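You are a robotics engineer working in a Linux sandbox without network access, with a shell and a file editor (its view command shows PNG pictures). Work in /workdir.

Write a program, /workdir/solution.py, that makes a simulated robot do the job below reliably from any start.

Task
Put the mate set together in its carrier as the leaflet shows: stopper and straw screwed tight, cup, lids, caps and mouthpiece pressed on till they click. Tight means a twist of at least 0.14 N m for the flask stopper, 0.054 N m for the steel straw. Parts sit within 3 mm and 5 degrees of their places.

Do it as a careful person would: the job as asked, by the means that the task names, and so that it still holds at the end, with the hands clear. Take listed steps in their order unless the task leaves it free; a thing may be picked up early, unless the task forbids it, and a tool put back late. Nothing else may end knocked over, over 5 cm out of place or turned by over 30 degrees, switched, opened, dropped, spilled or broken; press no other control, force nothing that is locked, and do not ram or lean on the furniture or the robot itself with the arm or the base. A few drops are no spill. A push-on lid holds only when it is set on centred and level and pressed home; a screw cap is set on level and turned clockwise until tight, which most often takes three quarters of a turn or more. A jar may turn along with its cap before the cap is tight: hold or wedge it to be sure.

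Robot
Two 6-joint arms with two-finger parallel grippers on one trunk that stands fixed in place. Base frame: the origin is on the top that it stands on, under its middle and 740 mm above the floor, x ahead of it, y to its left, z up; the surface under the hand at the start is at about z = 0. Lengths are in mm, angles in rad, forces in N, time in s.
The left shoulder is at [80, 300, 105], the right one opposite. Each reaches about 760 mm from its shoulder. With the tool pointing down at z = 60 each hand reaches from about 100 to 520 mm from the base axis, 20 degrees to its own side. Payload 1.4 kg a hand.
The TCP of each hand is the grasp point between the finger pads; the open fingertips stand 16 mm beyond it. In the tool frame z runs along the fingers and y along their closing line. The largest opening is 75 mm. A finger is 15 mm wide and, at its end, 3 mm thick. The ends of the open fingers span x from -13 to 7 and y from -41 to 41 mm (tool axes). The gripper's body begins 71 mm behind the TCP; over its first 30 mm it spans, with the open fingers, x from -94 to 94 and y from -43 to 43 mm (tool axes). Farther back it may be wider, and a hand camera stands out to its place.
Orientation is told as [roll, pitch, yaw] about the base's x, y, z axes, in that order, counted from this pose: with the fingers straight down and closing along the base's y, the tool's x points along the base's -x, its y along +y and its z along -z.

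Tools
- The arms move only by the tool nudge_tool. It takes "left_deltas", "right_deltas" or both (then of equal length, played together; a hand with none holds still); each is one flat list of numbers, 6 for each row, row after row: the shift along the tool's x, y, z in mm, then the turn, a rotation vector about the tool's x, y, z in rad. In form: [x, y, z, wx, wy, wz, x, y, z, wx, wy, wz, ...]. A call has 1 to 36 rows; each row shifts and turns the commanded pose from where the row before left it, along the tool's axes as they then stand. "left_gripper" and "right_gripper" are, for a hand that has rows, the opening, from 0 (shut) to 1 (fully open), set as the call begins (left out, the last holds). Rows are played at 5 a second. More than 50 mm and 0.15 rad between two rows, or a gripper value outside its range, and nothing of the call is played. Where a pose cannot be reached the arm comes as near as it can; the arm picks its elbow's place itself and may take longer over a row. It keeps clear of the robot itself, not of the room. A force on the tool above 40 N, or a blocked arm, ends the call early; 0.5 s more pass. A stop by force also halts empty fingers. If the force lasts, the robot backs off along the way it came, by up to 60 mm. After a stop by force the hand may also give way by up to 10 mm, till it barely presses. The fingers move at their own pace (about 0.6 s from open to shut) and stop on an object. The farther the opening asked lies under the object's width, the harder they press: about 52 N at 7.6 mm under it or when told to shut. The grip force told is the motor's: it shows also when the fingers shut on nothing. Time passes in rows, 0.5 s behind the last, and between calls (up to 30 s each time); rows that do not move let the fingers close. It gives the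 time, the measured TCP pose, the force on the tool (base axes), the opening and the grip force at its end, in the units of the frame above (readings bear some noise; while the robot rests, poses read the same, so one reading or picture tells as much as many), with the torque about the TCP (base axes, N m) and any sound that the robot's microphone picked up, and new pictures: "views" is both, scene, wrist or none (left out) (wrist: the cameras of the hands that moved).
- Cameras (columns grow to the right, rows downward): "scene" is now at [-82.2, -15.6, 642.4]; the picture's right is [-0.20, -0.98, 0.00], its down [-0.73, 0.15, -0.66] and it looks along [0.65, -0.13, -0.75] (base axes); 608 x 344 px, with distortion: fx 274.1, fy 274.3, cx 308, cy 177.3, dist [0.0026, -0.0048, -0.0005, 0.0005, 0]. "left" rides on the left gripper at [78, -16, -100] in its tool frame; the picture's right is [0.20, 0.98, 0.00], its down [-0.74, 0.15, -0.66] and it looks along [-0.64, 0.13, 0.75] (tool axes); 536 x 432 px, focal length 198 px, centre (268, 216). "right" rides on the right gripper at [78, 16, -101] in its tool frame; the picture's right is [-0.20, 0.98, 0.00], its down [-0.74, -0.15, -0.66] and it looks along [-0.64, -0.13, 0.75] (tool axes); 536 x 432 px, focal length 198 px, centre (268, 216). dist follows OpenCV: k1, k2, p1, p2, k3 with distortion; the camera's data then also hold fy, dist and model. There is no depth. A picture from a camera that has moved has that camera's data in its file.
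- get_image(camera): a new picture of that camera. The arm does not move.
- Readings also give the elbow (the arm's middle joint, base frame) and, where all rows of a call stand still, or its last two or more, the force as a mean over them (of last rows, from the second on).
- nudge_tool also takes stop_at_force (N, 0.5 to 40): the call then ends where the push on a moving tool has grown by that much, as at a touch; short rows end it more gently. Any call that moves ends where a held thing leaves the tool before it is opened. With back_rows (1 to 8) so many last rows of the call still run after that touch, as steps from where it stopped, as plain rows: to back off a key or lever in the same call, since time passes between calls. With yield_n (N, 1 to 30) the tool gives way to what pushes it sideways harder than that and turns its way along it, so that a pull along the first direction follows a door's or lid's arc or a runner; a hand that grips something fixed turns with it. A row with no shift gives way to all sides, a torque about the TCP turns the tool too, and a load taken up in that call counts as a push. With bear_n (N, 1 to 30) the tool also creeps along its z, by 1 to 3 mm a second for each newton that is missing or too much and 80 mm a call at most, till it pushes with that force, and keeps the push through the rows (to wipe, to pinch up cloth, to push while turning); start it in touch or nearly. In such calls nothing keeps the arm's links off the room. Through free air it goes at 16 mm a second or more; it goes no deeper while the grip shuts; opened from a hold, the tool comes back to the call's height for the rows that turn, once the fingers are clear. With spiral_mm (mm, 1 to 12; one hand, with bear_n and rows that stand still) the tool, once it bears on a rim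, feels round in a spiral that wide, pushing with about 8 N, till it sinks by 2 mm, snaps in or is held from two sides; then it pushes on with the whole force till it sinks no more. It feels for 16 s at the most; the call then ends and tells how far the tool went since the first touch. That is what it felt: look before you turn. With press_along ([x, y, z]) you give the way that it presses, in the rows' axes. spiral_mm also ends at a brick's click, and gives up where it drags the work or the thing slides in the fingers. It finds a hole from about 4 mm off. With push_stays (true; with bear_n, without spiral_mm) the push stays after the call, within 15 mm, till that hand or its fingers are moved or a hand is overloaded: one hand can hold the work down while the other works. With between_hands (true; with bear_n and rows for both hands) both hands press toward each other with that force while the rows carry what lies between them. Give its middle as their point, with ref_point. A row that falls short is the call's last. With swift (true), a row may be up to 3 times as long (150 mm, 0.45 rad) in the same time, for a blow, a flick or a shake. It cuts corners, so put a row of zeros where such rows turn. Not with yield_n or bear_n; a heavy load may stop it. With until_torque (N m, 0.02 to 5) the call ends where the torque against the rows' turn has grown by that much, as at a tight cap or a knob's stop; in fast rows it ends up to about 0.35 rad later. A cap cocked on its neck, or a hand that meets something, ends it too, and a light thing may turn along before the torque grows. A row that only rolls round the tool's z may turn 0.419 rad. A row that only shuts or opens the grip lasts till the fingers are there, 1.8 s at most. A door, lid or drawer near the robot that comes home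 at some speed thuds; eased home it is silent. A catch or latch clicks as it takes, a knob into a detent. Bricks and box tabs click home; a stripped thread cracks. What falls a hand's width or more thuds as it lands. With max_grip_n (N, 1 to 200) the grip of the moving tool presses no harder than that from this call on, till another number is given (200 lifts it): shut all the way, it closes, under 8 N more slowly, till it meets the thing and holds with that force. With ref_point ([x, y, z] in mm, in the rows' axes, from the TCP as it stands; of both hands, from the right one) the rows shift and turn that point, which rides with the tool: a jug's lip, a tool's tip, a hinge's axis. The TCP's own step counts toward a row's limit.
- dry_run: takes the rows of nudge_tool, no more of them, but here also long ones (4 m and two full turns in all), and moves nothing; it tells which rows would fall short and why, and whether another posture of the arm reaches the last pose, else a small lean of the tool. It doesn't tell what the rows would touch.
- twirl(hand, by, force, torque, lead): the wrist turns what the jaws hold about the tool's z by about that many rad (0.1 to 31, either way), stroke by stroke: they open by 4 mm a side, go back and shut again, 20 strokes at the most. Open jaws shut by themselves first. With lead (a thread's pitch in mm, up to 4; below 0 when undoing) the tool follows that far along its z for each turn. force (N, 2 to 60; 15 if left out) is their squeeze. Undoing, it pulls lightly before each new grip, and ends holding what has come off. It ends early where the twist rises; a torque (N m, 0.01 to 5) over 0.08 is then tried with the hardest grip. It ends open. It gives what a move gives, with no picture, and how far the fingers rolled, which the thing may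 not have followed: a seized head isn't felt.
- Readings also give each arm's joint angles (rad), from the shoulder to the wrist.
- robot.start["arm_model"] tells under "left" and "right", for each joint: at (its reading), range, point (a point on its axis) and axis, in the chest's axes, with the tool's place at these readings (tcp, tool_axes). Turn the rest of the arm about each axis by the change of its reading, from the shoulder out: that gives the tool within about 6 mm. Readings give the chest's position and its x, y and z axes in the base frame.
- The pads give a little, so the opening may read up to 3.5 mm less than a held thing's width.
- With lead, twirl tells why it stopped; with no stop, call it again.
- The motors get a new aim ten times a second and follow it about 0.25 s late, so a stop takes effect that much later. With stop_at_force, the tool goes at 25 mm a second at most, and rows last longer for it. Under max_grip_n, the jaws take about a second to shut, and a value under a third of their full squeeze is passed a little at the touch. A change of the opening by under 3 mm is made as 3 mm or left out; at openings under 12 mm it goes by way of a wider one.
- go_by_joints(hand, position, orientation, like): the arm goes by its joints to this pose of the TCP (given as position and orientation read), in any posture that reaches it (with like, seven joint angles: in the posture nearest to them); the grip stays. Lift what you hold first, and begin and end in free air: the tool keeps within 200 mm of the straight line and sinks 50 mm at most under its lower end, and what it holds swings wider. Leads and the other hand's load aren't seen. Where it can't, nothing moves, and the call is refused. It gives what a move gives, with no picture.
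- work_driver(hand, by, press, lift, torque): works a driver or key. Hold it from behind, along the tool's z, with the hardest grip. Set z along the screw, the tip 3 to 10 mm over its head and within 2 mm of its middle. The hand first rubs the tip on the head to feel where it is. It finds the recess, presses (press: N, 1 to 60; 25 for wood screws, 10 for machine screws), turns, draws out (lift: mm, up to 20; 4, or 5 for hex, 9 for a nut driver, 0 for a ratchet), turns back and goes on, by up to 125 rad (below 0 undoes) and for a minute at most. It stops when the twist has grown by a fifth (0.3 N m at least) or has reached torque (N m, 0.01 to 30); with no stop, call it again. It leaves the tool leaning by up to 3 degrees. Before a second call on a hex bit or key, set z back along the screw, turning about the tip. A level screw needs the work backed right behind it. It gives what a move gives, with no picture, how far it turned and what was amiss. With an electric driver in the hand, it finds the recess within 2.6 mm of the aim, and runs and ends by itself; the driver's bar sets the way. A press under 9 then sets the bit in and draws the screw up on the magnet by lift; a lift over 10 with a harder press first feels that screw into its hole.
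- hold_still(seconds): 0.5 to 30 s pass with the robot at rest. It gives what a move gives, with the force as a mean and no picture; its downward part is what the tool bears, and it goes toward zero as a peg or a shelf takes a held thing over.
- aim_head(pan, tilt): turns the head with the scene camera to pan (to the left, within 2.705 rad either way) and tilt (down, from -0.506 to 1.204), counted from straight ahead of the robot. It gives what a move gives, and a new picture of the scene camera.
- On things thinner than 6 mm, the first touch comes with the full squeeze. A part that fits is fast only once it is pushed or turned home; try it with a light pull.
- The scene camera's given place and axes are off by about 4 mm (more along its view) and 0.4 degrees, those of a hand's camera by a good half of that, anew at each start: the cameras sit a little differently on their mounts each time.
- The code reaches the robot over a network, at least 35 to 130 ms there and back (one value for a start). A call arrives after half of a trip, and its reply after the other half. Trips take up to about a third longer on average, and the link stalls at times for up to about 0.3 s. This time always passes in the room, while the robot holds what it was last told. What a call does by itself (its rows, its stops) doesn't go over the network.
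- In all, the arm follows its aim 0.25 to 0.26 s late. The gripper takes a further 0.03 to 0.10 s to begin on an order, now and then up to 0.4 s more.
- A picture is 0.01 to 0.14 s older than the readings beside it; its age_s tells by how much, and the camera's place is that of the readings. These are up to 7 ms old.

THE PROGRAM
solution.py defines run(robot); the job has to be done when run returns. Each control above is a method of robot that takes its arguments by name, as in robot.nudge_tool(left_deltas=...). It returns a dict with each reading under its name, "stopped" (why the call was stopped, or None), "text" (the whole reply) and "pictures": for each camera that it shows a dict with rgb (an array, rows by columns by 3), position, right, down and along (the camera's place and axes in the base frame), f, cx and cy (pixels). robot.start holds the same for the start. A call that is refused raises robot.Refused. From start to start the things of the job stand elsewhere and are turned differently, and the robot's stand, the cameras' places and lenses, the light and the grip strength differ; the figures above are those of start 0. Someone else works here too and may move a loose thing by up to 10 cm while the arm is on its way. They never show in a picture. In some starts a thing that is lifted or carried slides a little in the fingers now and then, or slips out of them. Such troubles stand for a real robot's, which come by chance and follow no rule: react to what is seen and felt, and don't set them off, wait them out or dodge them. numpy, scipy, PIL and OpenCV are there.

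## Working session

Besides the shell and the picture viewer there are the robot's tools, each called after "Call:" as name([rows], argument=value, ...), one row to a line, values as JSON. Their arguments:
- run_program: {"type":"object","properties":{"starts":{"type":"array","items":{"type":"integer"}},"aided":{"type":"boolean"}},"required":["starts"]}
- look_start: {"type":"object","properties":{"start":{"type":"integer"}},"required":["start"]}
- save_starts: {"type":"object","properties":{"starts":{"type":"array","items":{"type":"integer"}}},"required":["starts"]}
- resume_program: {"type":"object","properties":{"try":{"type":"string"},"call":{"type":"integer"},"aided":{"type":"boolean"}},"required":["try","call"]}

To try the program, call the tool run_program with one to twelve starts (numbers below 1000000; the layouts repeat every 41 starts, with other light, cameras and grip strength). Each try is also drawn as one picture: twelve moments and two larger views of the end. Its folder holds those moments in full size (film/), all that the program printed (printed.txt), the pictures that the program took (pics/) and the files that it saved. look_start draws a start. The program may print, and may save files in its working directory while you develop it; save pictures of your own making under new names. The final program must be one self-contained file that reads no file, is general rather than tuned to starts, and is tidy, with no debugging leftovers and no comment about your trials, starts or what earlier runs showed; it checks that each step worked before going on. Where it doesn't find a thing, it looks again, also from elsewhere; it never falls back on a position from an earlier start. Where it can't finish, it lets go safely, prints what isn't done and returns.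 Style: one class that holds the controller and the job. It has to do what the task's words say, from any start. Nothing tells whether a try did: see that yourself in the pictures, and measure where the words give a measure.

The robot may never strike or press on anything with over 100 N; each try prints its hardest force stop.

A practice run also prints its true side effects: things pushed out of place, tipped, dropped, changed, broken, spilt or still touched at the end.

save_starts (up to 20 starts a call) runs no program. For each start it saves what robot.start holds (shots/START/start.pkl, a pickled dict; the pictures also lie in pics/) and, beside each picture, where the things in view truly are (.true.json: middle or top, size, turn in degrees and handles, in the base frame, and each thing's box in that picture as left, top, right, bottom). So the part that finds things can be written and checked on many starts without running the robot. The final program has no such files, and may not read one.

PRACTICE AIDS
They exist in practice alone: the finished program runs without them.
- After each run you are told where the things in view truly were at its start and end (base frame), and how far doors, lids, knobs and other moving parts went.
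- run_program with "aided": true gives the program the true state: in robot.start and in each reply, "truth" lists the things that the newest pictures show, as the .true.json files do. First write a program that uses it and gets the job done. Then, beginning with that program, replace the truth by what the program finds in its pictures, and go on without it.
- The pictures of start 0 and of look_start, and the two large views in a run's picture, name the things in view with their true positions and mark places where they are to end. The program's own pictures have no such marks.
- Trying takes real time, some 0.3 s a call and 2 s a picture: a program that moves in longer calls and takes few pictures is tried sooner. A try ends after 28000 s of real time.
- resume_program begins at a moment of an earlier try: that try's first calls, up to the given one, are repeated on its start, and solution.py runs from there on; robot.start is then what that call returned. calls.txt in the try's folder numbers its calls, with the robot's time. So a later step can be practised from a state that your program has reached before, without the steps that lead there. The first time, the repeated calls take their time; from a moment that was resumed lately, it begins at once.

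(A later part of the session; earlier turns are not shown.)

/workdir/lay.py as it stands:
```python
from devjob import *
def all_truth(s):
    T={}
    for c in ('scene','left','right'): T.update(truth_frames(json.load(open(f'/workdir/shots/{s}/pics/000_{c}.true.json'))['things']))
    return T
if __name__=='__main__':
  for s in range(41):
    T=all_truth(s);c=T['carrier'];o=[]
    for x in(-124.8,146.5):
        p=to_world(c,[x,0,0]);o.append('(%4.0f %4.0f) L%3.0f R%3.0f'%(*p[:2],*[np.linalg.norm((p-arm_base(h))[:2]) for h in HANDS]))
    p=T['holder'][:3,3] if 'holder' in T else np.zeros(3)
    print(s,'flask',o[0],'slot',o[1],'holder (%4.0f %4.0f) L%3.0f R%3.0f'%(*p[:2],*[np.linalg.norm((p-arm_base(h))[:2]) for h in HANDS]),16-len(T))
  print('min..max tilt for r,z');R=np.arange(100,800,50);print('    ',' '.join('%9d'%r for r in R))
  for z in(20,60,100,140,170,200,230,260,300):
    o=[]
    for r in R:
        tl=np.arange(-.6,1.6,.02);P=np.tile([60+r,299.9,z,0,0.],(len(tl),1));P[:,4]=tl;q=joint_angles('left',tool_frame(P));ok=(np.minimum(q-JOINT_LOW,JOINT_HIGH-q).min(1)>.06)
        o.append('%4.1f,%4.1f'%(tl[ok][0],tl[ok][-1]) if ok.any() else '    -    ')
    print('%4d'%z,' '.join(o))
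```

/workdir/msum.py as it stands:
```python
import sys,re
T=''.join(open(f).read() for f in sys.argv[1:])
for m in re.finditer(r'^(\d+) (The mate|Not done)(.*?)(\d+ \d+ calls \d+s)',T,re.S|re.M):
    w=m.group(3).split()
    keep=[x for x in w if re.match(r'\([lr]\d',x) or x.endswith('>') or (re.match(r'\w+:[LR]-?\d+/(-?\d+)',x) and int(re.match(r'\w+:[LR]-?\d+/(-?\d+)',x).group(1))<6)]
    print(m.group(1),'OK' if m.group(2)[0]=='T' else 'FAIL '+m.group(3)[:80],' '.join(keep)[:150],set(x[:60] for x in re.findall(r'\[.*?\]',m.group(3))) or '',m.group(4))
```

```bash
cd /workdir && cat src/60_handling.py src/80_job.py
```

```text
    # ------------------------------------------------------------------------------------------------------ handling

    def look(self, *hands, views=None):
        """Updates the estimate from the hands' cameras; gives, for each thing, the best support that it found."""
        self.views, support = views or self.snap(*hands), {}
        for view in self.views:
            for name, fit in self.observe(view).items():
                support[name] = max(support.get(name, 0), fit.support)
        return support

    def grasp_frame(self, name, pose):
        """The tool frame, at the yaw and tilt of the pose, that grips a part; the yaw follows one that lies."""
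        t, pinch = self.where(name), self.pinch[name]
        return tool_frame(pinching(pinch, t, pose[3] + lying(t) * wrapped(bearing_of(t[:3, 2]) + pinch.skew - pose[3], np.pi), pose[4]))

    def reach(self, hand, name, pose):
        """Brings the open fingers down round a part."""
        self.park(OTHER[hand])
        hover = self.raised(hand, pose, self.lift_of(name) + 3)
        self.travel(hand, hover, self.spread_for(name))
        self.loosen_stack(name)
        clear = frame((self.top_over_pinch(name, self.where(name)) + 12) * UP)
        for _ in range(2):
            if self.look(hand).get(name, 1) < SEEN + 0.15 * (not upright(self.where(name))):
                (self.fallen if name in self.strayed else self.missed).add(name)
                self.strayed.add(name)
                raise RuntimeError(f"the {name} is not where it was")
            if self.recheck(self.views):
                raise RuntimeError("a thing was moved")
            self.settle(hand, clear @ self.grasp_frame(name, hover), within=1.2, tries=2)
        if not self.move(hand, frame(5 * UP) @ self.grasp_frame(name, pose), stride=8):
            raise RuntimeError(f"the {hand} hand was stopped at the {name}")
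        self.look(hand)
        self.settle(hand, self.grasp_frame(name, pose), PINCH * UP, within=0.7, tries=3)

    def grips(self, hand, name):
        return -self.pinch[name].give < self.opening[hand] - self.pinch[name].width < 2.5

    def grip(self, name, leg):
        """Closes the fingers on a part, which from then on moves with the hand."""
        hand = leg.hand
        self.reach(hand, name, leg.pick)
        self.look(hand)
        self.set_fingers(hand, 0, max_grip_n=PARTS[name].squeeze)
        if not self.grips(hand, name):
            self.fallen.add(name)
            raise RuntimeError(f"the fingers missed the {name}")
        parent, t = self.things[name].parent, self.where(name)
        depth = PARTS[name].depth if parent == PARTS[name].base else {"straw": 22.0, "mouthpiece": 8.0}.get(name, 0.0) * (parent == "holder")
        back = resting_place(parent, np.linalg.inv(self.where(parent)) @ t, depth)
        self.way_back = SimpleNamespace(hand=hand, place=leg.pick, goal=back)
        t[:3, 3] -= self.where(hand)[:3, 1] * to_local(self.where(hand), to_world(t, self.pinch[name].point))[1]
        self.put(name, t, [0.7, 0.7, 1, 0.012, 0.012, 0.05 * (name == "filter")], hand)

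    def pick(self, name, leg):
        """Grips a part and lifts it."""
        self.grip(name, leg)
        self.move(leg.hand, frame(LIFT * UP) @ self.where(leg.hand), stride=12)
        self.check_load(name, [leg.hand])

    def check_load(self, name, cameras):
        """Makes sure that the first of these hands still has a part, and sees how it has slid; tells whether it shows."""
        self.views, options = self.snap(*cameras), []
        if not self.grips(cameras[0], name):
            raise RuntimeError(f"the {name} slipped out of the fingers")
        for view in self.views:
            self.observe(view, without=name)
        mean, cov = self.mean, self.cov
        traces = [self.visible_trace(view, name, np.linalg.inv(self.lens(view)) @ self.where(name)) for view in self.views]
        counts = np.array([len(trace.at) if trace else 0 for trace in traces])
        for slide, swing, doubt in SLIPS:
            if not options or max(options)[0] < 0.9 - doubt:
                self.mean, self.cov = mean, cov.copy()
                self.loosen(name, self.slip_spread(name, slide, swing))
                fits = [self.observe(view, [name]).get(name) for view in self.views]
                shares = [fit.support * min(1.15 * fit.count / (count + 1), 1) if fit else 0 for fit, count in zip(fits, counts)]
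                options.append((np.average(shares, weights=np.sqrt(counts) + 1e-6) - doubt, slide + swing, max(shares), self.mean, self.cov))
                self.mean = mean
                for view in self.views:
                    self.pin(view)
        _, _, support, self.mean, self.cov = max(options)
        return support > 0.5

    def seat_of(self, goal, height=0.0):
        return self.where(goal.base) @ frame(height * UP) @ goal.seat

    def place_of(self, name):
        """The frame of a part when it and all under it sit exactly in their places."""
        return self.place_of(PARTS[name].base) @ PARTS[name].seat if name in PARTS else self.where(name)

    def offset(self, name, goal):
        """How far a part is from a seat, in the axes of the seat's base, and how far it leans from it."""
        t = np.linalg.inv(self.where(goal.base)) @ self.where(name)
        return (t - goal.seat)[:3, 3], np.arccos(min(t[:3, 2] @ goal.seat[:3, 2], 1))

    def carrying_frame(self, name, leg, height):
        """The tool frame, at about the leg's yaw, that holds the part at this height over the leg's goal."""
        t, grip = self.seat_of(leg.goal, height), np.linalg.inv(self.where(name)) @ self.where(leg.hand)
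        wanted = t[:3, :3].T @ tool_frame(leg.place)[:3, :3] @ grip[:3, :3].T
        turn = np.arctan2(wanted[1, 0] - wanted[0, 1], wanted[0, 0] + wanted[1, 1])
        return t @ standing(0, 0, np.pi * round(turn / np.pi) if name == "filter" else turn) @ grip

    def watch(self, name, leg):
        """Brings the free hand's camera to see the mouth of a seat from the side; tells whether it can."""
        hand, target = OTHER[leg.hand], self.seat_of(leg.goal, leg.goal.depth)[:3, 3]
        prisms = (self.obstacles() + self.arm_prisms(leg.hand, margin=30)
                  + self.arm_prisms(leg.hand, self.carrying_frame(name, leg, 0), WIDEST, 30))
        poses, lenses = self.viewpoints(hand, target, prisms, 130, 330, 0.2, 0.8)
        across = unit((self.where(leg.hand) @ MOUNTS[leg.hand])[:3, 3] - target)
        merits = -np.linalg.norm(lenses - target, axis=1) / 120 - np.abs(unit(lenses - target) @ across) ** 2
        solids = self.robot_solids(hand)
        marks = np.r_[target + (SHAPES[name].radius + 2) * CIRCLE, target + [[0, 0, 15], [0, 0, 30]]]
        best = np.argsort(-merits)[:25]
        shown = [1 - self.hidden(solids, lenses[k], marks, [name]).mean() for k in best]
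        for k in best[np.argsort(-merits[best] - 3 * np.array(shown))][:3]:
            if self.passes(hand, poses[k]) and self.attempt(self.travel, hand, poses[k], WIDEST):
                return True
        return False

    def line_up(self, name, leg, cameras):
        """Brings the held part to just above its goal, centred and level."""
        hand, depth = leg.hand, leg.goal.depth
        entry = self.entry_of(name, leg.goal) - 8
        for height in [entry] + [depth + 3.5] * 4:
            foot = to_local(self.where(hand), self.where(name)[:3, 3])
            self.settle(hand, self.carrying_frame(name, leg, height), foot, 0.45 if depth else 2)
            shown = self.check_load(name, cameras)
            place, lean = self.offset(name, leg.goal)
            if shown and np.linalg.norm(place[:2]) < (0.55 if depth else 3) and lean < 1.2 * DEG and height < depth + 8:
                break

    def lower(self, name, leg):
        """Lowers the held part straight down till it rests on something, and bears on it lightly."""
        hand, goal, top = leg.hand, leg.goal, self.where(leg.hand)
        self.lag[hand] += joint_angles(hand, self.aim[hand]) - joint_angles(hand, self.command_for(hand, top))
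        start, end = self.offset(name, goal)[0][2], goal.rest - (2 if goal.depth else 12)
        for height in np.linspace(start, end, int((start - end) / 6) + 2)[1:]:
            self.move(hand, frame((height - start) * UP) @ top, stride=2.5)
            if not self.grips(hand, name):
                raise RuntimeError(f"the {name} slipped out of the fingers")
            if self.offset(name, goal)[0][2] > height + 4.5:
                break
        self.move(hand, frame((self.offset(name, goal)[0][2] - start) * UP) @ top, push=3, stride=4)

    def deliver(self, name, leg):
        """Carries the held part to its goal and lowers it till it rests there; gives the cameras that see it."""
        hand, goal, cameras = leg.hand, leg.goal, [leg.hand]
        self.park(OTHER[hand])
        self.travel(hand, pose_of(self.carrying_frame(name, leg, self.entry_of(name, goal))))
        for attempt in range(6):
            if goal.depth and self.watch(name, leg):
                cameras = [hand, OTHER[hand]]
            self.loosen_stack(goal.base)
            self.check_load(name, cameras)
            if self.recheck(self.views):
                raise RuntimeError("a thing was moved")
            if name == "filter" and attempt:
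                self.orient(name, self.views)
            if self.room(hand, self.carrying_frame(name, leg, 8), self.pinch[name].width, self.obstacles(without=[goal.base])) < 0:
                raise self.cramped(f"no room for the hand with the {name}")
            self.line_up(name, leg, cameras)
            self.lower(name, leg)
            if not goal.depth:
                return cameras
            self.loosen_stack(goal.base)
            self.check_load(name, cameras)
            if self.offset(name, goal)[0][2] < goal.rest + min(0.6 * (goal.depth - goal.rest), 5):
                return cameras
            self.draw_back(name, leg)
        raise RuntimeError(f"the {name} does not go into its place")

    def draw_back(self, name, leg):
        """Lifts the held part off a goal that did not take it; it may have swung in the fingers."""
        self.move(leg.hand, self.carrying_frame(name, leg, self.entry_of(name, leg.goal)), stride=8)
        self.loosen(name, self.slip_spread(name, 1, 0.04))

    def let_go(self, hand, name, base, t=None):
        """Opens the fingers round a part, which from then on moves with the base, and draws the hand up."""
        self.put(name, self.where(name) if t is None else t, [0.8, 0.8, 1.5, 0.02, 0.02, 0.05 * (name == "filter")], base)
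        self.lag[hand] = np.zeros(6)
        self.move(hand, self.where(hand))
        self.loosen_stack(base)
        self.set_fingers(hand, self.spread_for(name))
        self.rise(hand, self.lift_of(name))

    def set_down(self, name, leg):
        """Stands the held part at a goal where it stays loose."""
        cameras = self.deliver(name, leg)
        self.let_go(leg.hand, name, leg.goal.base)
        if leg.goal.base is None and leg.goal.seat[2, 2] < 0.999:
            self.fallen.add(name)
        self.look(*cameras)

    def press(self, name, leg, cameras=None):
        """Presses the held part home, harder and harder till it clicks; a hand too weak there leaves it on its seat."""
        hand, goal = leg.hand, leg.goal
        self.sounds.clear()
        for _ in range(3):
            cameras = cameras or self.deliver(name, leg)
            most = np.clip(self.strength(hand, self.carrying_frame(name, leg, 0)), 6, FIRMEST)
            for push in np.linspace(6, most, int(most / 3)):
                height = max(self.offset(name, goal)[0][2] - 1.5, 0)
                if "snap" in self.sounds or not self.move(hand, self.carrying_frame(name, leg, height), push=push, stride=6):
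                    break
            self.move(hand, self.carrying_frame(name, leg, 0), stride=8)
            if "snap" in self.sounds:
                self.fastened.add(name)
            if name in self.fastened or push < FIRMEST:
                self.let_go(hand, name, goal.base, self.seat_of(goal) if name in self.fastened else None)
                self.look(*cameras)
                return
            self.draw_back(name, leg)
            cameras = None
        raise RuntimeError(f"the {name} does not click")

    def press_anew(self, name):
        """Presses home a part that rests on its seat, with the strongest grip."""
        hand, pose = self.best_grip(name)
        leg = SimpleNamespace(hand=hand, pick=pose, place=pose, goal=PARTS[name])
        self.grip(name, leg)
        self.press(name, leg, [hand])
        if name not in self.fastened:
            raise RuntimeError(f"the {name} does not click")

    def straighten(self):
        """Makes sure that the straw stands upright in the slot, and stands it up by its mouthpiece if it leans."""
        name = "mouthpiece"
        for _ in range(5):
            self.loosen_stack(name)
            self.look_around(name, to_world(self.where("straw"), 80 * UP), 2)
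            if np.linalg.norm((self.where(name) - self.place_of(name))[:2, 3]) < 3.5:
                return
            hand, pose = self.best_grip(name)
            self.reach(hand, name, pose)
            self.set_fingers(hand, 0, max_grip_n=PARTS[name].squeeze)
            self.move(hand, tool_frame(pinching(self.pinch[name], self.place_of(name), *pose[3:])), stride=2, rest=3)
            self.put("filter", self.place_of("filter"), [0.5, 0.5, 0.3, 0, 0, 0.05], "carrier")
            self.set_fingers(hand, self.spread_for(name))
            self.rise(hand, self.lift_of(name))
        raise RuntimeError("the straw leans")

    def stroke(self, hand, axis, start, turn, push, **options):
        """Turns the tool clockwise from the frame start about the z axis of a frame, pushing down; gives its last frame."""
        share = np.linspace(0, 1, int(abs(turn) / 0.11) + 3)[1:]
        aims = axis @ frame(np.zeros((len(share), 3)), spin(2, -turn * share)) @ np.linalg.inv(axis) @ start
        if self.command(hand, self.command_for(hand, aims, push), **options):
            return aims[-1]
        if "until_torque" not in options:
            raise RuntimeError(f"the {hand} hand was stopped in a turn")
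        return self.where(hand)

    def swing(self, hand, name, pose, **options):
        """Swings the open fingers round a part to the yaw of the pose."""
        turn = wrapped(pose_of(self.where(hand))[3] - pose[3])
        return self.stroke(hand, self.where(name), self.grasp_frame(name, pose + [0, 0, 0, turn, 0]), turn, 0, **options)

    def start_thread(self, name, leg):
        """Sets the held part into its thread and turns it as far as the hand can."""
        hand = leg.hand
        cameras = self.deliver(name, leg)
        axis, start = self.seat_of(leg.goal), self.carrying_frame(name, leg, leg.goal.rest)
        turns = np.arange(1, 13) * 0.1
        arc = axis @ frame(np.zeros((len(turns), 3)), spin(2, -turns)) @ np.linalg.inv(axis) @ start
        prisms = self.obstacles(hand, without=[leg.goal.base])
        free = np.minimum(*(self.room(hand, frame(z * UP) @ arc, self.spread_for(name), prisms) for z in (0, self.lift_of(name)))) > 3
        turn = 0.1 * np.cumprod(free).sum()
        if turn:
            self.move(hand, self.stroke(hand, axis, start, turn, 3))
        self.fastened.add(name)
        self.let_go(hand, name, leg.goal.base, self.seat_of(leg.goal, self.offset(name, leg.goal)[0][2]))
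        self.look(*cameras)

    def hold(self, hand, name, pose):
        """Grips a thing from the side, at the height, yaw and tilt of the pose."""
        self.travel(hand, pose_of(tool_frame(pose) @ frame(-55 * UP)), WIDEST)
        self.look(hand)
        t = self.where(name)
        t = tool_frame(np.r_[to_world(t, [0, 0, pose[2] - t[2, 3]]), pose[3:]])
        self.settle(hand, t @ frame(-50 * UP), within=1.0, tries=2)
        self.move(hand, t, stride=10)
        self.set_fingers(hand, 0, max_grip_n=45)
        return t

    def screw(self, name):
        """Turns a part that stands in its thread till it is tight, the flask held by the other hand where that can reach."""
        part, sweep = PARTS[name], self.best_sweep(name)
        hand = sweep.hand
        self.reach(hand, name, sweep.entry)
        holding = None if sweep.hold is None else self.hold(OTHER[hand], part.base, sweep.hold)
        try:
            self.tighten(name, sweep, wedged=part.base == "flask" and holding is None)
        finally:
            if holding is not None:
                self.set_fingers(OTHER[hand], WIDEST)
                self.move(OTHER[hand], holding @ frame(-55 * UP), stride=12)
        self.swing(hand, name, sweep.entry)
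        self.rise(hand, self.lift_of(name))
        self.loosen_stack(name)
        self.look(hand)

    def tighten(self, name, sweep, wedged):
        """Turns a part stroke by stroke till the twist has twice been well over what it must be.

        A wedged base is pressed onto its floor, so that it turns along only when the part is tight: that hides the twist,
        so the part is turned for more than a full turn after it is seen to be down.  The straw is turned upright.
        """
        part, hand, twists, lefts = PARTS[name], sweep.hand, [], []
        self.swing(hand, name, sweep.start)
        self.swing(hand, name, sweep.start - [0, 0, 0, sweep.turn, 0], rest=4)
        idle = self.reading[hand + "_wrist_torque"][2]
        for count in range(int(40 / sweep.turn)):
            self.swing(hand, name, sweep.start)
            if count % 3 == 2 or name == "straw":
                self.loosen(name, [0, 0, 0.6, 0, 0, 0])
                self.loosen_stack(name)
                self.look(hand)
            lefts.append(self.offset(name, part)[0][2])
            self.move(hand, self.grasp_frame(name, sweep.start), opening=0, max_grip_n=part.squeeze, rest=5)
            if not self.grips(hand, name):
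                raise RuntimeError(f"the fingers missed the {name}")
            if name == "straw":
                self.put("filter", self.place_of("filter"), [0.3, 0.3, 0.3, 0, 0, 0.05], "carrier")
            axis, near = self.seat_of(part, lefts[-1]), lefts[-1] < 2
            start = tool_frame(pinching(part.pinch, axis, *sweep.start[3:]))
            if wedged:
                end = self.stroke(hand, axis, start, sweep.turn, sweep.push if near else 8, rest=2)
            else:
                end = self.stroke(hand, axis, start, sweep.turn, 3, rest=4, until_torque=2.2 * part.twist)
            twists.append(near * (2 * part.twist if self.reading["stopped"] else self.reading[hand + "_wrist_torque"][2] - idle))
            self.move(hand, end, stride=10)
            self.set_fingers(hand, self.spread_for(name))
            self.things[name].local[2, 3] -= np.clip(lefts[-1], 0, part.pitch * sweep.turn / (2 * np.pi))
            if np.sum(np.less(lefts, 1)) * sweep.turn > 7 if wedged else count and min(twists[-2:]) > 1.4 * part.twist:
                return
        if wedged or np.mean(twists[-4:]) < part.twist:
            raise RuntimeError(f"the {name} does not get tight")

    # ------------------------------------------------------------------------------------------------------- the job

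    def sits(self, name, play=0.0):
        """Whether a part is seen to be on its base, at its seat or up to the play above it."""
        if self.lost(name) or self.things[name].parent != PARTS[name].base:
            return False
        place, lean = self.offset(name, PARTS[name])
        return np.linalg.norm(place - np.clip(place[2], 0, play) * UP) < 2.8 and lean < 4 * DEG

    def take(self, name, planner):
        """Picks up a part for the leg that the planner gives."""
        if name == "filter" and upright(self.where(name)):
            self.orient(name, self.look_around(name, to_world(self.where(name), 22 * UP), 4))
        leg = planner(name)
        if not leg:
            (self.fallen if name in self.strayed else self.strayed).add(name)
            raise self.cramped(f"no way to bring the {name} to its place")
        self.pick(name, leg)
        return leg

    def stage(self, name):
        """Moves a part aside early if the parts before it, once in the carrier, would bar the way to it."""
        if name in self.fallen:
            self.find(name)
        later = self.foreseen(name)
        leg = upright(self.where(name)) and later.plan(name)
        least = leg.merit + 5 if leg else -50
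        if least < 10 and upright(self.where(name)) and self.relay(name, later, least):
            self.find(name)
            self.set_down(name, self.take(name, lambda name: self.relay(name, self.foreseen(name), least - 3)))

    def assemble(self, name):
        """Brings a part to its seat, makes it fast and checks that it sits there."""
        part = PARTS[name]
        for _ in range(6):
            self.find(name)
            if name in self.fastened or self.sits(name, part.rest * (part.fit == "push")):
                break
            leg = self.take(name, self.plan)
            {"loose": self.set_down, "push": self.press, "screw": self.start_thread}[part.fit if leg.goal is part else "loose"](name, leg)
            if leg.goal is part:
                break
        if part.fit == "screw" and name in self.fastened:
            self.screw(name)
        if part.fit == "push" and name not in self.fastened and self.sits(name, part.rest):
            self.press_anew(name)
        if not self.sits(name) or (part.fit != "loose" and name not in self.fastened):
            raise RuntimeError(f"the {name} does not sit in its place")
        self.left.remove(name)
        self.caution = CAUTION

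    def attempt(self, action, *arguments):
        """Tells whether an action went through, and notes why if it did not."""
        try:
            action(*arguments)
            return True
        except (RuntimeError, LookupError, ValueError, self.robot.Refused) as setback:
            self.reason = setback
            return False

    def unload(self, hand):
        """Puts the part that a hand holds back where it came from, or else somewhere on the table."""
        name = self.held(hand)
        for leg in [self.way_back] * 2 + self.ways_down(hand, name)[:3]:
            if not self.grips(hand, name) or self.attempt(self.set_down, name, leg):
                break
            self.move(hand, frame(30 * UP) @ self.where(hand), stride=10)
        if self.held(hand):
            if self.grips(hand, name):
                self.move(hand, frame(-outline_of(name, self.where(name))[:, 2].min() * UP) @ self.where(hand), stride=8, stop_at_force=8)
            goals = [goal for goal in (PARTS[name], self.way_back.goal)
                     if goal.base and np.linalg.norm(self.offset(name, goal)[0][:2]) < 8]
            if goals:
                self.put(name, self.seat_of(goals[0], goals[0].rest), [1, 1, 3, 0.03, 0.03, 0], goals[0].base)
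            else:
                self.stand(name, standing(*self.where(name)[:2, 3]))
            self.fallen.add(name)

    def recover(self):
        """Empties the hands safely and takes them up."""
        for hand in sorted(HANDS, key=lambda hand: self.held(hand) is not None):
            if self.held(hand):
                self.unload(hand)
            if self.reading[hand + "_gripper_force"] > 3:
                self.set_fingers(hand, min(self.opening[hand] + 16, WIDEST))
            self.rise(hand, np.clip(270 - self.where(hand)[2, 3], 5, 70))

    def persist(self, action, *arguments):
        """Tries an action up to three times, with the hands emptied after each setback; tells whether it went through."""
        for _ in range(3):
            if self.attempt(action, *arguments):
                return True
            self.attempt(self.recover)
        return False

    def run(self):
        """Does the steps in their order; a part that fails is tried again after the others of its step."""
        self.persist(self.survey)
        for name in [name for step in STEPS[1:] for name in step if name in self.things]:
            self.persist(self.stage, name)
        for step in STEPS:
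            for name in step * 3:
                if name in self.left:
                    self.persist(self.assemble, name)
            if set(step) & set(self.left) - self.fastened:
                break
        if "mouthpiece" not in self.left and not self.persist(self.straighten):
            self.left.append("filter")
        report = f"Not done: {', '.join(self.left)} ({self.reason})." if self.left else "The mate set is put together."
        for hand in HANDS:
            self.attempt(self.park, hand)
        print(report)


def run(robot):
    MateSetJob(robot).run()
```

```bash
cd /workdir && cat dv.py && cat rv.sh lg.sh && sed -n 1,200p mock.py | cut -c1-220 && python msum.py o1.txt o2.txt | tail -30
```

```text
"""dev harness: logging, checkpoints, truth comparison"""
import os,resource,traceback,builtins
from devjob import *
from replay import draw
def log(*a):
    with open('log.txt','a') as f: print(*a,file=f)
class Tap:
    def __init__(s,robot): s._r=robot;s.start=robot.start;s.Refused=robot.Refused;s.n=0;s.truth={};s.note(robot.start);s.wait=0
    def note(s,r):
        for t in r.get('truth',[]):
            if t['name'] in TRUE: s.truth[TRUE[t['name']]]=t
    def __getattr__(s,name):
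        def f(**k):
            t0=time.time();r=getattr(s._r,name)(**k);s.wait+=time.time()-t0;s.n+=1;s.note(r);s.last=r
            with open('replies.txt','a') as f: print(s.n,name,{a:(b if not a.endswith('deltas') else len(b)//6) for a,b in k.items()},'|',' ; '.join('%s %s'%(a,b) for a,b in r.items() if a not in('text','pictures','truth') and not a.startswith(('chest','head','left joints','right joints'))),file=f)
            if 'out of reach' in r['text']: log('   ',s.n,'out of reach:',re.search('.{0,80}out of reach.{0,160}',r['text']).group(0))
            x={a:b for a,b in r.items() if not a.startswith(('left_','right_','chest','head','left joints','right joints')) and a not in('t','text','pictures','truth','stops so far') and b}
            if x: log('   ',s.n,'!!',r['stopped'] or x)
            return r
        return f
SKIP=('tour','look_around','search','obstacles','survey','snap','robot','views','reading','t0','F','rng')
class Dev(MateSetJob):
    shots=0;quiet=False;push=0
    def __init__(s,robot):
        super().__init__(Tap(robot));s.t0=time.time()
    def save(s,tag):
        pickle.dump(({k:v for k,v in s.__dict__.items() if k not in SKIP},s.robot.n,s.robot.truth),open('ck_%d.pkl'%s.robot.n,'wb'));log('CK',tag,'call',s.robot.n,'%.0fs wait %.0f cpu %.0f t %.0f rss %d'%(time.time()-s.t0,s.robot.wait,time.process_time(),s.reading['t'],resource.getrusage(0).ru_maxrss/1000))
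    def load(s,path):
        d,s.robot.n,T=pickle.load(open(path,'rb'));s.__dict__.update(d);s.robot.truth={**T,**s.robot.truth};s.take_reading(s.robot.start)
    def view_from(s,camera,picture):
        v=super().view_from(camera,picture);v.raw={k:(cv2.imencode('.png',x)[1] if k=='rgb' else x) for k,x in picture.items()};return v
    def orient(s,name,views):
        y=heading(s.where(name))/DEG;r=super().orient(name,views);log('   ',s.robot.n,'orient %d views %.0f -> %.0f'%(len(views),y,heading(s.where(name))/DEG),s.yaws(name))
    def lower(s,name,leg):
        super().lower(name,leg);s.tell(name,'lowered '+s.force(leg.hand))
    def observe(s,view,names=None,without=None):
        if names and names[0] in PARTS and s.things[names[0]].parent in HANDS: return super().observe(view,names)
        pickle.dump(({k:v for k,v in s.__dict__.items() if k not in SKIP},view.raw,s.robot.truth),open('s%04d_%s.pkl'%(s.robot.n,view.camera),'wb'))
        F=super().observe(view,names,without);s.shots+=1;s.F=F
        im=np.ascontiguousarray(draw(view,[f for f in F.values()],1));cv2.imwrite('o%04d_%s.jpg'%(s.robot.n,view.camera),im[...,::-1],[1,90])
        with open('fits.txt','a') as f: print(s.robot.n,view.camera,' '.join('%s:%d/%.2f/%.1f'%(n,f.count,f.support,f.surprise)+'!'*int(not f.good) for n,f in F.items()),file=f)
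        return F
    def settle(s,h,t,point=(0,0,0),within=0.6,tries=4):
        n=s.robot.n;m=super().settle(h,t,point,within,tries)
        log('   ',s.robot.n,'settle',s.robot.n-n,'calls miss %.2f'%m,'lag',(s.lag[h]*1e3).round(0))
        return m
    def yaws(s,*names): return ' '.join('%s yaw %.0f z %.0f tilt %s xy %s'%(n,t['yaw'],t['foot_top_z'][0],t['tilt'],t['centre'][:2]) for n in names if n in s.robot.truth for t in [s.robot.truth[n]])
    def true_off(s,name):
        T=s.robot.truth;b=PARTS[name].base
        if name in T and b in T:
            tb=frame(T[b]['centre'][:2]+[T[b]['foot_top_z'][0]],spin(2,T[b]['yaw']*DEG))@PARTS[name].seat
            return 'true %s dz %.1f tilt %s'%((np.array(T[name]['centre'][:2])-tb[:2,3]).round(0),T[name]['foot_top_z'][0]-tb[2,3],T[name]['tilt'])
        return ''
    def tell(s,name,tag=''):
        p,l=s.offset(name,PARTS[name])
        log('   ',s.robot.n,name,tag,'off',p.round(1),'lean %.1f'%(l/DEG),s.true_off(name))
    def force(s,h): r=s.reading;return 'F%s T%s op %.1f g %.0f'%(np.array(r[h+'_ft_force']).round(0),np.array(r[h+'_wrist_torque']),r[h+'_opening'],r[h+'_gripper_force'])
    def errors(s):
        T=s.robot.truth
        return ' '.join('%s:%.0f'%(n,np.linalg.norm(to_world(s.where(n),[0,0,SHAPES[n].height/2*(n in PARTS)])[:2]-T[n]['centre'][:2])) if n in s.things else n+':NONE' for n in T if n not in s.things or np.linalg.norm(to_world(s.where(n),[0,0,SHAPES[n].height/2*(n in PARTS)])[:2]-T[n]['centre'][:2])>6)
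    def search(s,name,views):
        log(s.robot.n,'SEARCH',name,s.yaws(name));super().search(name,views);log('   ',s.robot.n,'found',name,s.errors())
    def candidates(s,name,views,around=None,count=3):
        c=super().candidates(name,views,around,count);T=s.robot.truth.get(name)
        with open('cands.txt','a') as f: print(s.robot.n,name,len(views),around is not None,' '.join('%.2f/%.0f'%(x,np.linalg.norm(t[:2,3]-T['centre'][:2]) if T else -1) for x,t in c),file=f)
        return c
    def identify(s,name,views,around):
        s.ev=[];super().identify(name,views,around);log('   ',s.robot.n,'identify',name,len(views),'views',sorted(s.ev,reverse=True)[:3],'lost' if s.lost(name) else '',s.yaws(name))
    def evidence(s,name,views,t):
        e=super().evidence(name,views,t);s.ev.append((round(e),round(np.arccos(t[2,2].clip(-1,1))/DEG),round(bearing_of(t[:3,2])/DEG)));return e
    def survey(s):
        super().survey();log('survey',s.errors());s.save('survey')
    def assemble(s,name):
        log(s.robot.n,'ASSEMBLE',name)
        try: super().assemble(name)
        except Exception as e:
            log(s.robot.n,'SETBACK',name,':',e,'|',s.errors(),'| missed',s.missed);raise
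        s.tell(name,'DONE');s.save(name)
    def plan(s,name):
        t0=time.process_time();leg=super().plan(name)
        if not leg: log('   ',s.robot.n,'plan NONE');return None
        log('   ',s.robot.n,'plan',leg.hand,'merit %.1f'%leg.merit,leg.pick,leg.place,leg.goal.base,'%.1fs'%(time.process_time()-t0));return leg
    def pick(s,name,leg):
        super().pick(name,leg);log('   ',s.robot.n,'picked',s.force(leg.hand),s.yaws(name),'pinch',to_local(s.where(name),to_world(s.where(leg.hand),PINCH*UP)).round(1))
    def line_up(s,name,leg,cameras):
        super().line_up(name,leg,cameras);s.tell(name,'lined up %d cams'%len(cameras))
    def deliver(s,name,leg):
        r=super().deliver(name,leg);s.tell(name,'delivered');return r
    def stand(s,name,t):
        if name in s.things: log('   ',s.robot.n,'relocated',name,'by %.0f'%np.linalg.norm((s.where(name)-t)[:2,3]),s.yaws(name),t[:2,3])
        super().stand(name,t)
    def stroke(s,hand,axis,start,turn,push,**o):
        r=super().stroke(hand,axis,start,turn,push,**o)
        if not s.quiet: log('   ',s.robot.n,'stroke %.1f push %.0f'%(turn,push),s.force(hand),'z %.1f'%s.where(hand)[2,3],'lean %.1f/%s'%(np.arccos(s.where('straw')[2,2].clip(-1,1))/DEG,s.robot.truth.get('straw',{}).get('tilt')))
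        return r
    def slip_spread(s,name,slide,swing):
        return super().slip_spread(name,slide,swing)
    def check_load(s,name,cameras):
        g=np.linalg.inv(s.where(cameras[0]))@s.where(name)
        try: ok=super().check_load(name,cameras)
        except RuntimeError: log('   ',s.robot.n,'LOST',name,s.yaws(name));raise
        d=np.linalg.inv(s.where(cameras[0])@g)@s.where(name);T=s.robot.truth.get(name);t=s.where(name)
        c=to_world(t,[0,0,SHAPES[name].height/2]);e=np.r_[c[:2]-T['centre'][:2],c[2]-np.mean(T['foot_top_z'])]
        lean=np.arccos(np.clip(t[2,2],-1,1))/DEG
        if np.linalg.norm(d[:3,3])>3 or np.linalg.norm(rotation_vector(d[:3,:3]))>.04 or abs(T['tilt']-lean)>2.5: log('   ',s.robot.n,'SLIP?',name,0,'moved',d[:3,3].round(1),'turn %.1f'%(np.linalg.norm(rotation_vector(d[:3,:3]))/DEG),'err',e.round(1),'lean %.1f true %s'%(lean,T['tilt']))
        if not ok: log('   ',s.robot.n,'unshown',name)
        return ok
    def travel(s,hand,goal,opening=None):
        super().travel(hand,goal,opening)
        with open('sag.txt','a') as f: print(hand,(s.held(hand) or '-').replace(' ','_'),*s.joints[hand].round(4),*(joint_angles(hand,s.aim[hand])-s.joints[hand]).round(4),*(s.where(hand)[:3,3]-goal[:3]).round(1),file=f)
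    def press(s,name,leg,cameras=None):
        try: super().press(name,leg,cameras)
        finally: log('   ',s.robot.n,'PRESSED' if name in s.fastened else 'UNPRESSED',name,'push %.0f'%s.push)
    def move(s,hand,t,push=0.0,**o):
        if push: s.push=push
        return super().move(hand,t,push,**o)
    def stage(s,name):
        n=s.robot.n;super().stage(name)
        if s.robot.n>n: log(s.robot.n,'STAGED',name);s.save('stage')
    def straighten(s):
        log('   ',s.robot.n,'STRAIGHT?',s.yaws('straw'));super().straighten();log('   ',s.robot.n,'straight',(s.where('mouthpiece')-s.place_of('mouthpiece'))[:2,3].round(1),s.yaws('straw'))
    def attempt(s,action,*a):
        r=super().attempt(action,*a)
        if not r and not isinstance(s.reason,RuntimeError): log('BUG',''.join(traceback.format_exception(s.reason))[-900:])
        if not r and action.__name__ not in('assemble','plan'): log(s.robot.n,'FAILED',action.__name__,s.reason)
        return r
    def swing(s,*a,**k):
        s.quiet=True
        try: return super().swing(*a,**k)
        finally: s.quiet=False
    def recover(s):
        super().recover();s.save('recover')
def go(robot,ck=None,f=None):
    J=Dev(robot)
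    if ck: J.load(ck);J.survey=lambda:None
    try: (f or Dev.run)(J)
    except Exception: log(traceback.format_exc());print(traceback.format_exc()[-250:])
    log('END',J.errors(),'| left',J.left,'|',' '.join('%s t%s'%(n,t['tilt']) for n,t in J.robot.truth.items() if t['tilt']>1));J.save('end')
def from_view(robot,path):
    J=Dev(robot);d,raw,T=pickle.load(open(path,'rb'));J.__dict__.update(d);J.robot.n=int(path.split('/')[-1][1:5]);J.robot.truth={**T,**J.robot.truth};J.take_reading(J.robot.start);return J
#!/bin/bash
# rv.sh NNN [pattern]: batch review, repeats collapsed
for d in runs/$1_start*; do echo "== ${d#runs/}"; grep -h -E "${2:-SETBACK|FAILED|STAGED|UNPRESSED|LOST|relocated|STRAIGHT|END|Trace|Error|out of reach:|RIGHT}" $d/log.txt | sed -E 's/^ *//; s/out of reach: (\w+) hand.*\(row [0-9]+: ([^;(]*).*/OOR \1 \2/; s/ \| missed.*//' | awk '{k=$2 $3 $4 $5 $6 $7 $8 $9; if(c[k]++<2) print; else n++} END{if(n) print "(+" n " repeats)"}' | cut -c1-${W:-130} | head -${H:-14}; done
#!/bin/bash
# lg.sh RUN [from] [to]
grep -v -e settle -e "{'stops so far': [0-9]*}" /workdir/runs/$1/log.txt | awk -v a=${2:-0} -v b=${3:-99999} '{n=($1=="CK")?last:$1+0; if($1!="CK" && n>0) last=n; if(last>=a && last<=b) print}' | sed 's/^ *//' | cut -c1-${W:-170}
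"""kinematic mock: mock.py smoke | mock.py START.. [drop=NAME:LEAN]  (perception stubbed)"""
from lay import *
import traceback
class Fake:
    class Refused(Exception): pass
    def __init__(s,start):
        s.start=pickle.load(open(f'/workdir/shots/{start}/start.pkl','rb'));s.r=dict(s.start,stopped=None,text='');s.n=0;s.J=None;s.force={};s.rows=0
        s.t={h:frame(s.r[h+'_position'],Rotation.from_euler('xyz',s.r[h+'_orientation']).as_matrix()@FINGERS_DOWN) for h in HANDS}
    def nudge_tool(s,**k):
        s.n+=1;r=s.r=dict(s.r,heard='snap',stopped=None)
        for h in HANDS:
            for row in np.reshape(k.get(h+'_deltas',[]),(-1,6)):
                s.rows+=1;assert np.linalg.norm(row[:3])<=50 and np.linalg.norm(row[3:])<=.15;s.t[h]=s.t[h]@displaced(row)
            r[h+'_position']=s.t[h][:3,3];r[h+'_orientation']=Rotation.from_matrix(s.t[h][:3,:3]@FINGERS_DOWN).as_euler('xyz')
            if h+'_gripper' in k:
                o=k[h+'_gripper']*75;r[h+'_gripper_force']=30*(o==0)
                if o==0:
                    p=to_world(s.J.where(h),PINCH*UP);n=min((n for n in PARTS if n in s.J.things),key=lambda n:np.linalg.norm(to_world(s.J.where(n),s.J.pinch[n].point)-p));o=s.J.pinch[n].width-1
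                r[h+'_opening']=o
        if 'until_torque' in k: r['stopped']='torque'
        return r
    def aim_head(s,**k): s.n+=1;return s.r
    hold_still=aim_head
class Blind(MateSetJob):
    drop={}
    def survey(s):
        for n,t in s.T.items():
            if n not in STORED: s.put(n,t,[1]*6)
        for n in STORED: s.put(n,s.T['holder']@STORED[n],[1]*6,'holder')
        for n in PARTS:
            if n not in s.things: s.put(n,s.free_spots(n)[-1],[1]*6)
        for h in HANDS: s.rise(h,130);s.park(h)
    def look(s,*h,views=None): return {n:1 for n in s.things}
    def check_load(s,n,c): return True
    def recheck(s,v): return False
    def orient(s,*a): pass
    def look_around(s,*a): return []
    def watch(s,*a): return False
    def lower(s,name,leg): s.move(leg.hand,s.carrying_frame(name,leg,leg.goal.rest))
    def find(s,n):
        s.pinch[n]=PARTS[n].pinch
        if n in s.drop:
            lean=s.drop.pop(n)*DEG;F=[t for t in s.resting_frames(n,lean)];s.stand(n,frame([40,30,0])@F[s.rng.integers(len(F))])
        if n in s.fallen:
            t=s.where(n);l=np.arccos(t[2,2].clip(-1,1));L=np.r_[0,FALLEN[n].leans];s.stand(n,standing(*to_world(t,FALLEN[n].middle*UP)[:2],bearing_of(t[:3,2]))@leaning(n,L[np.argmin(abs(L-l))]))
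    def pick(s,n,leg): s.o.append('%s%s%.0f/%.0f%s'%(n[0]+n.split()[-1][:2]+':',leg.hand[0].upper(),leg.pick[4]*10,leg.merit,'' if leg.goal.base else '>'));super().pick(n,leg)
    def tighten(s,n,sweep,wedged):
        s.o.append('(%s%.1f%s)'%(sweep.hand[0],sweep.turn,'W%d'%sweep.push if wedged else 'h'*(sweep.hold is not None)));s.put(n,s.seat_of(PARTS[n]),[1]*6,PARTS[n].base);super().tighten(n,sweep,wedged)
    def attempt(s,f,*a):
        r=super().attempt(f,*a)
        if not r: s.o.append('[%s]'%(s.reason if isinstance(s.reason,RuntimeError) else ''.join(traceback.format_exception(s.reason))[-500:]))
        return r
if __name__=='__main__':
    if sys.argv[1]=='smoke':
        import os,dv;os.makedirs('/tmp/smoke',exist_ok=True);R=Fake(0);os.chdir('/tmp/smoke');os.system('rm -f *');J=R.J=dv.Dev(R);J.robot.truth={}
        J.tour=lambda h:[];J.look_around=lambda *a:[J.overview(0)];J.search=lambda *a:MateSetJob.search(J,*a) if a[0]=='flask' else 0
        J.survey();J.fallen.add('flask');J.attempt(J.find,'flask');print(open('log.txt').read()[-700:])
    else:
        for st in [int(a) for a in sys.argv[1:] if a.isdigit()]:
            R=Fake(st);J=R.J=Blind(R);J.T=all_truth(st);J.o=[];t0=time.process_time()
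            J.drop={a.split(':')[0]:int(a.split(':')[1]) for a in sys.argv[1:] if ':' in a}
            if 'holder' not in J.T: print(st,'no holder');continue
            print(st,end=' ');J.run();print('   ',' '.join(J.o)[:900],R.n,R.rows,'calls %.0fs'%(time.process_time()-t0),flush=True)
0 OK (r2.0) (r1.6h) gli:L2/14>  272 2581 calls 13s
21 OK (r2.0) (l1.6h)  248 2365 calls 9s
```

```bash
cd /workdir && while pgrep -f mock.py >/dev/null; do sleep 5; done; python msum.py o1.txt o2.txt | cut -c1-170 | tail -45
```

```text
0 OK (r2.0) (r1.6h) gli:L2/14>  272 2581 calls 13s
1 OK (r2.0) (r1.6h)  251 2409 calls 21s
2 OK (l2.0) (r1.2h)  258 2580 calls 22s
3 OK (r2.0) (l1.6h)  256 2529 calls 10s
4 OK (l2.0) (l1.6h)  253 2426 calls 9s
5 OK yca:R4/13> (r2.0) (r0.8h)  263 2428 calls 14s
6 OK (r2.0) (r1.6h)  252 2445 calls 8s
7 OK (r2.0) (l1.2h)  248 2293 calls 6s
8 OK (l2.0) (r1.6h)  264 2660 calls 12s
9 OK mcu:R9/11> mcu:R9/11> (r2.0) (r1.6h) {'[no clear way for the right hand]'} 283 2667 calls 28s
10 OK (r2.0) (l1.6h)  252 2384 calls 8s
11 OK (r2.0) (r1.6h) gli:L2/14>  261 2364 calls 13s
12 OK yca:R2/14> (r2.0) sst:L5/14> (l0.4W24) scu:R9/2  354 3505 calls 20s
13 OK (l2.0) sst:L5/14> (r1.2h)  269 2608 calls 15s
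14 OK (r2.0) (l1.6h)  253 2380 calls 9s
15 OK (r2.0) (l1.6h) gli:L2/14>  268 2642 calls 15s
16 OK (r2.0) (l1.2h)  253 2463 calls 7s
17 OK (l2.0) (r1.2h)  259 2577 calls 8s
18 OK (l2.0) (l1.4h)  254 2462 calls 9s
19 OK (l2.0) sst:L5/13> (r0.8h) scu:R7/5  277 2675 calls 11s
20 OK (l2.0) (r1.2h)  260 2613 calls 12s
21 OK (r2.0) (l1.6h)  248 2365 calls 9s
22 OK (r2.0) (l1.6h)  251 2360 calls 11s
23 OK yli:R8/8> (r2.0) (r1.2h) gli:L4/13>  282 2661 calls 16s
24 OK (l2.0) (r1.6h)  260 2595 calls 10s
25 OK (l2.0) (r1.2h)  263 2651 calls 15s
26 OK (r2.0) (l1.6h)  248 2316 calls 9s
27 OK (l2.0) (r1.6h)  252 2499 calls 10s
28 OK (l2.0) (r1.0h)  261 2548 calls 9s
29 OK (r2.0) (r1.6h)  246 2306 calls 12s
30 OK (r2.0) (l0.8h) scu:L7/5  245 2274 calls 8s
31 OK (l1.8) (l1.6h)  253 2484 calls 10s
32 OK (r2.0) (r1.0h)  247 2254 calls 10s
33 OK (l2.0) (l1.6h)  257 2500 calls 10s
34 OK yca:R8/3> (r2.0) (r1.0h)  267 2563 calls 14s
35 OK (l2.0) (r1.6h)  253 2464 calls 10s
36 OK (l2.0) (r1.6h) {'[no way to bring the yerba tin to its place]'} 267 2646 calls 13s
37 OK (r2.0) (l0.8h) scu:L7/5 gca:L6/12>  267 2528 calls 12s
38 OK (l2.0) (r1.6h)  259 2556 calls 11s
39 OK (l2.0) (r1.6h)  264 2674 calls 11s
40 OK (r2.0) (r1.6h) gli:L2/14> gca:L2/14>  283 2710 calls 17s
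```

```bash
cd /workdir && cp -r src src_ctx14 && cat solution.py && cat devjob.py | head -20 && ls runs | tail -3
```

```text
import sys,os
os.environ['OMP_NUM_THREADS']='1'
sys.path.insert(0,'/workdir')
from dv import *
def run(robot): go(robot)
import pickle,time,json,sys
from job import *
TRUE={'mate carrier':'carrier','red flask':'flask','yerba tin':'yerba tin','sugar tin':'sugar tin','wooden mate cup':'mate cup','straw filter':'filter','flask stopper':'stopper','steel flask cup':'steel cup','green pouring lid':'green lid','green spout cap':'green cap','yellow pouring lid':'yellow lid','yellow spout cap':'yellow cap','steel straw':'straw','blue mouthpiece':'mouthpiece','straw holder':'holder','leaflet':'leaflet'}
np.set_printoptions(precision=2,suppress=True,linewidth=200)
def truth_frames(things): return {TRUE[t['name']]:frame(t['centre'][:2]+[t['foot_top_z'][0]],spin(2,t['yaw']*DEG)) for t in things}
class Tap:
    """records every call"""
    def __init__(s,robot): s._r=robot;s.start=robot.start;s.Refused=robot.Refused;s.calls=[]
    def __getattr__(s,name):
        def f(**k):
            r=getattr(s._r,name)(**k);s.calls.append((name,k,r));return r
        return f
034_start64
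034_start77
034_start9
```

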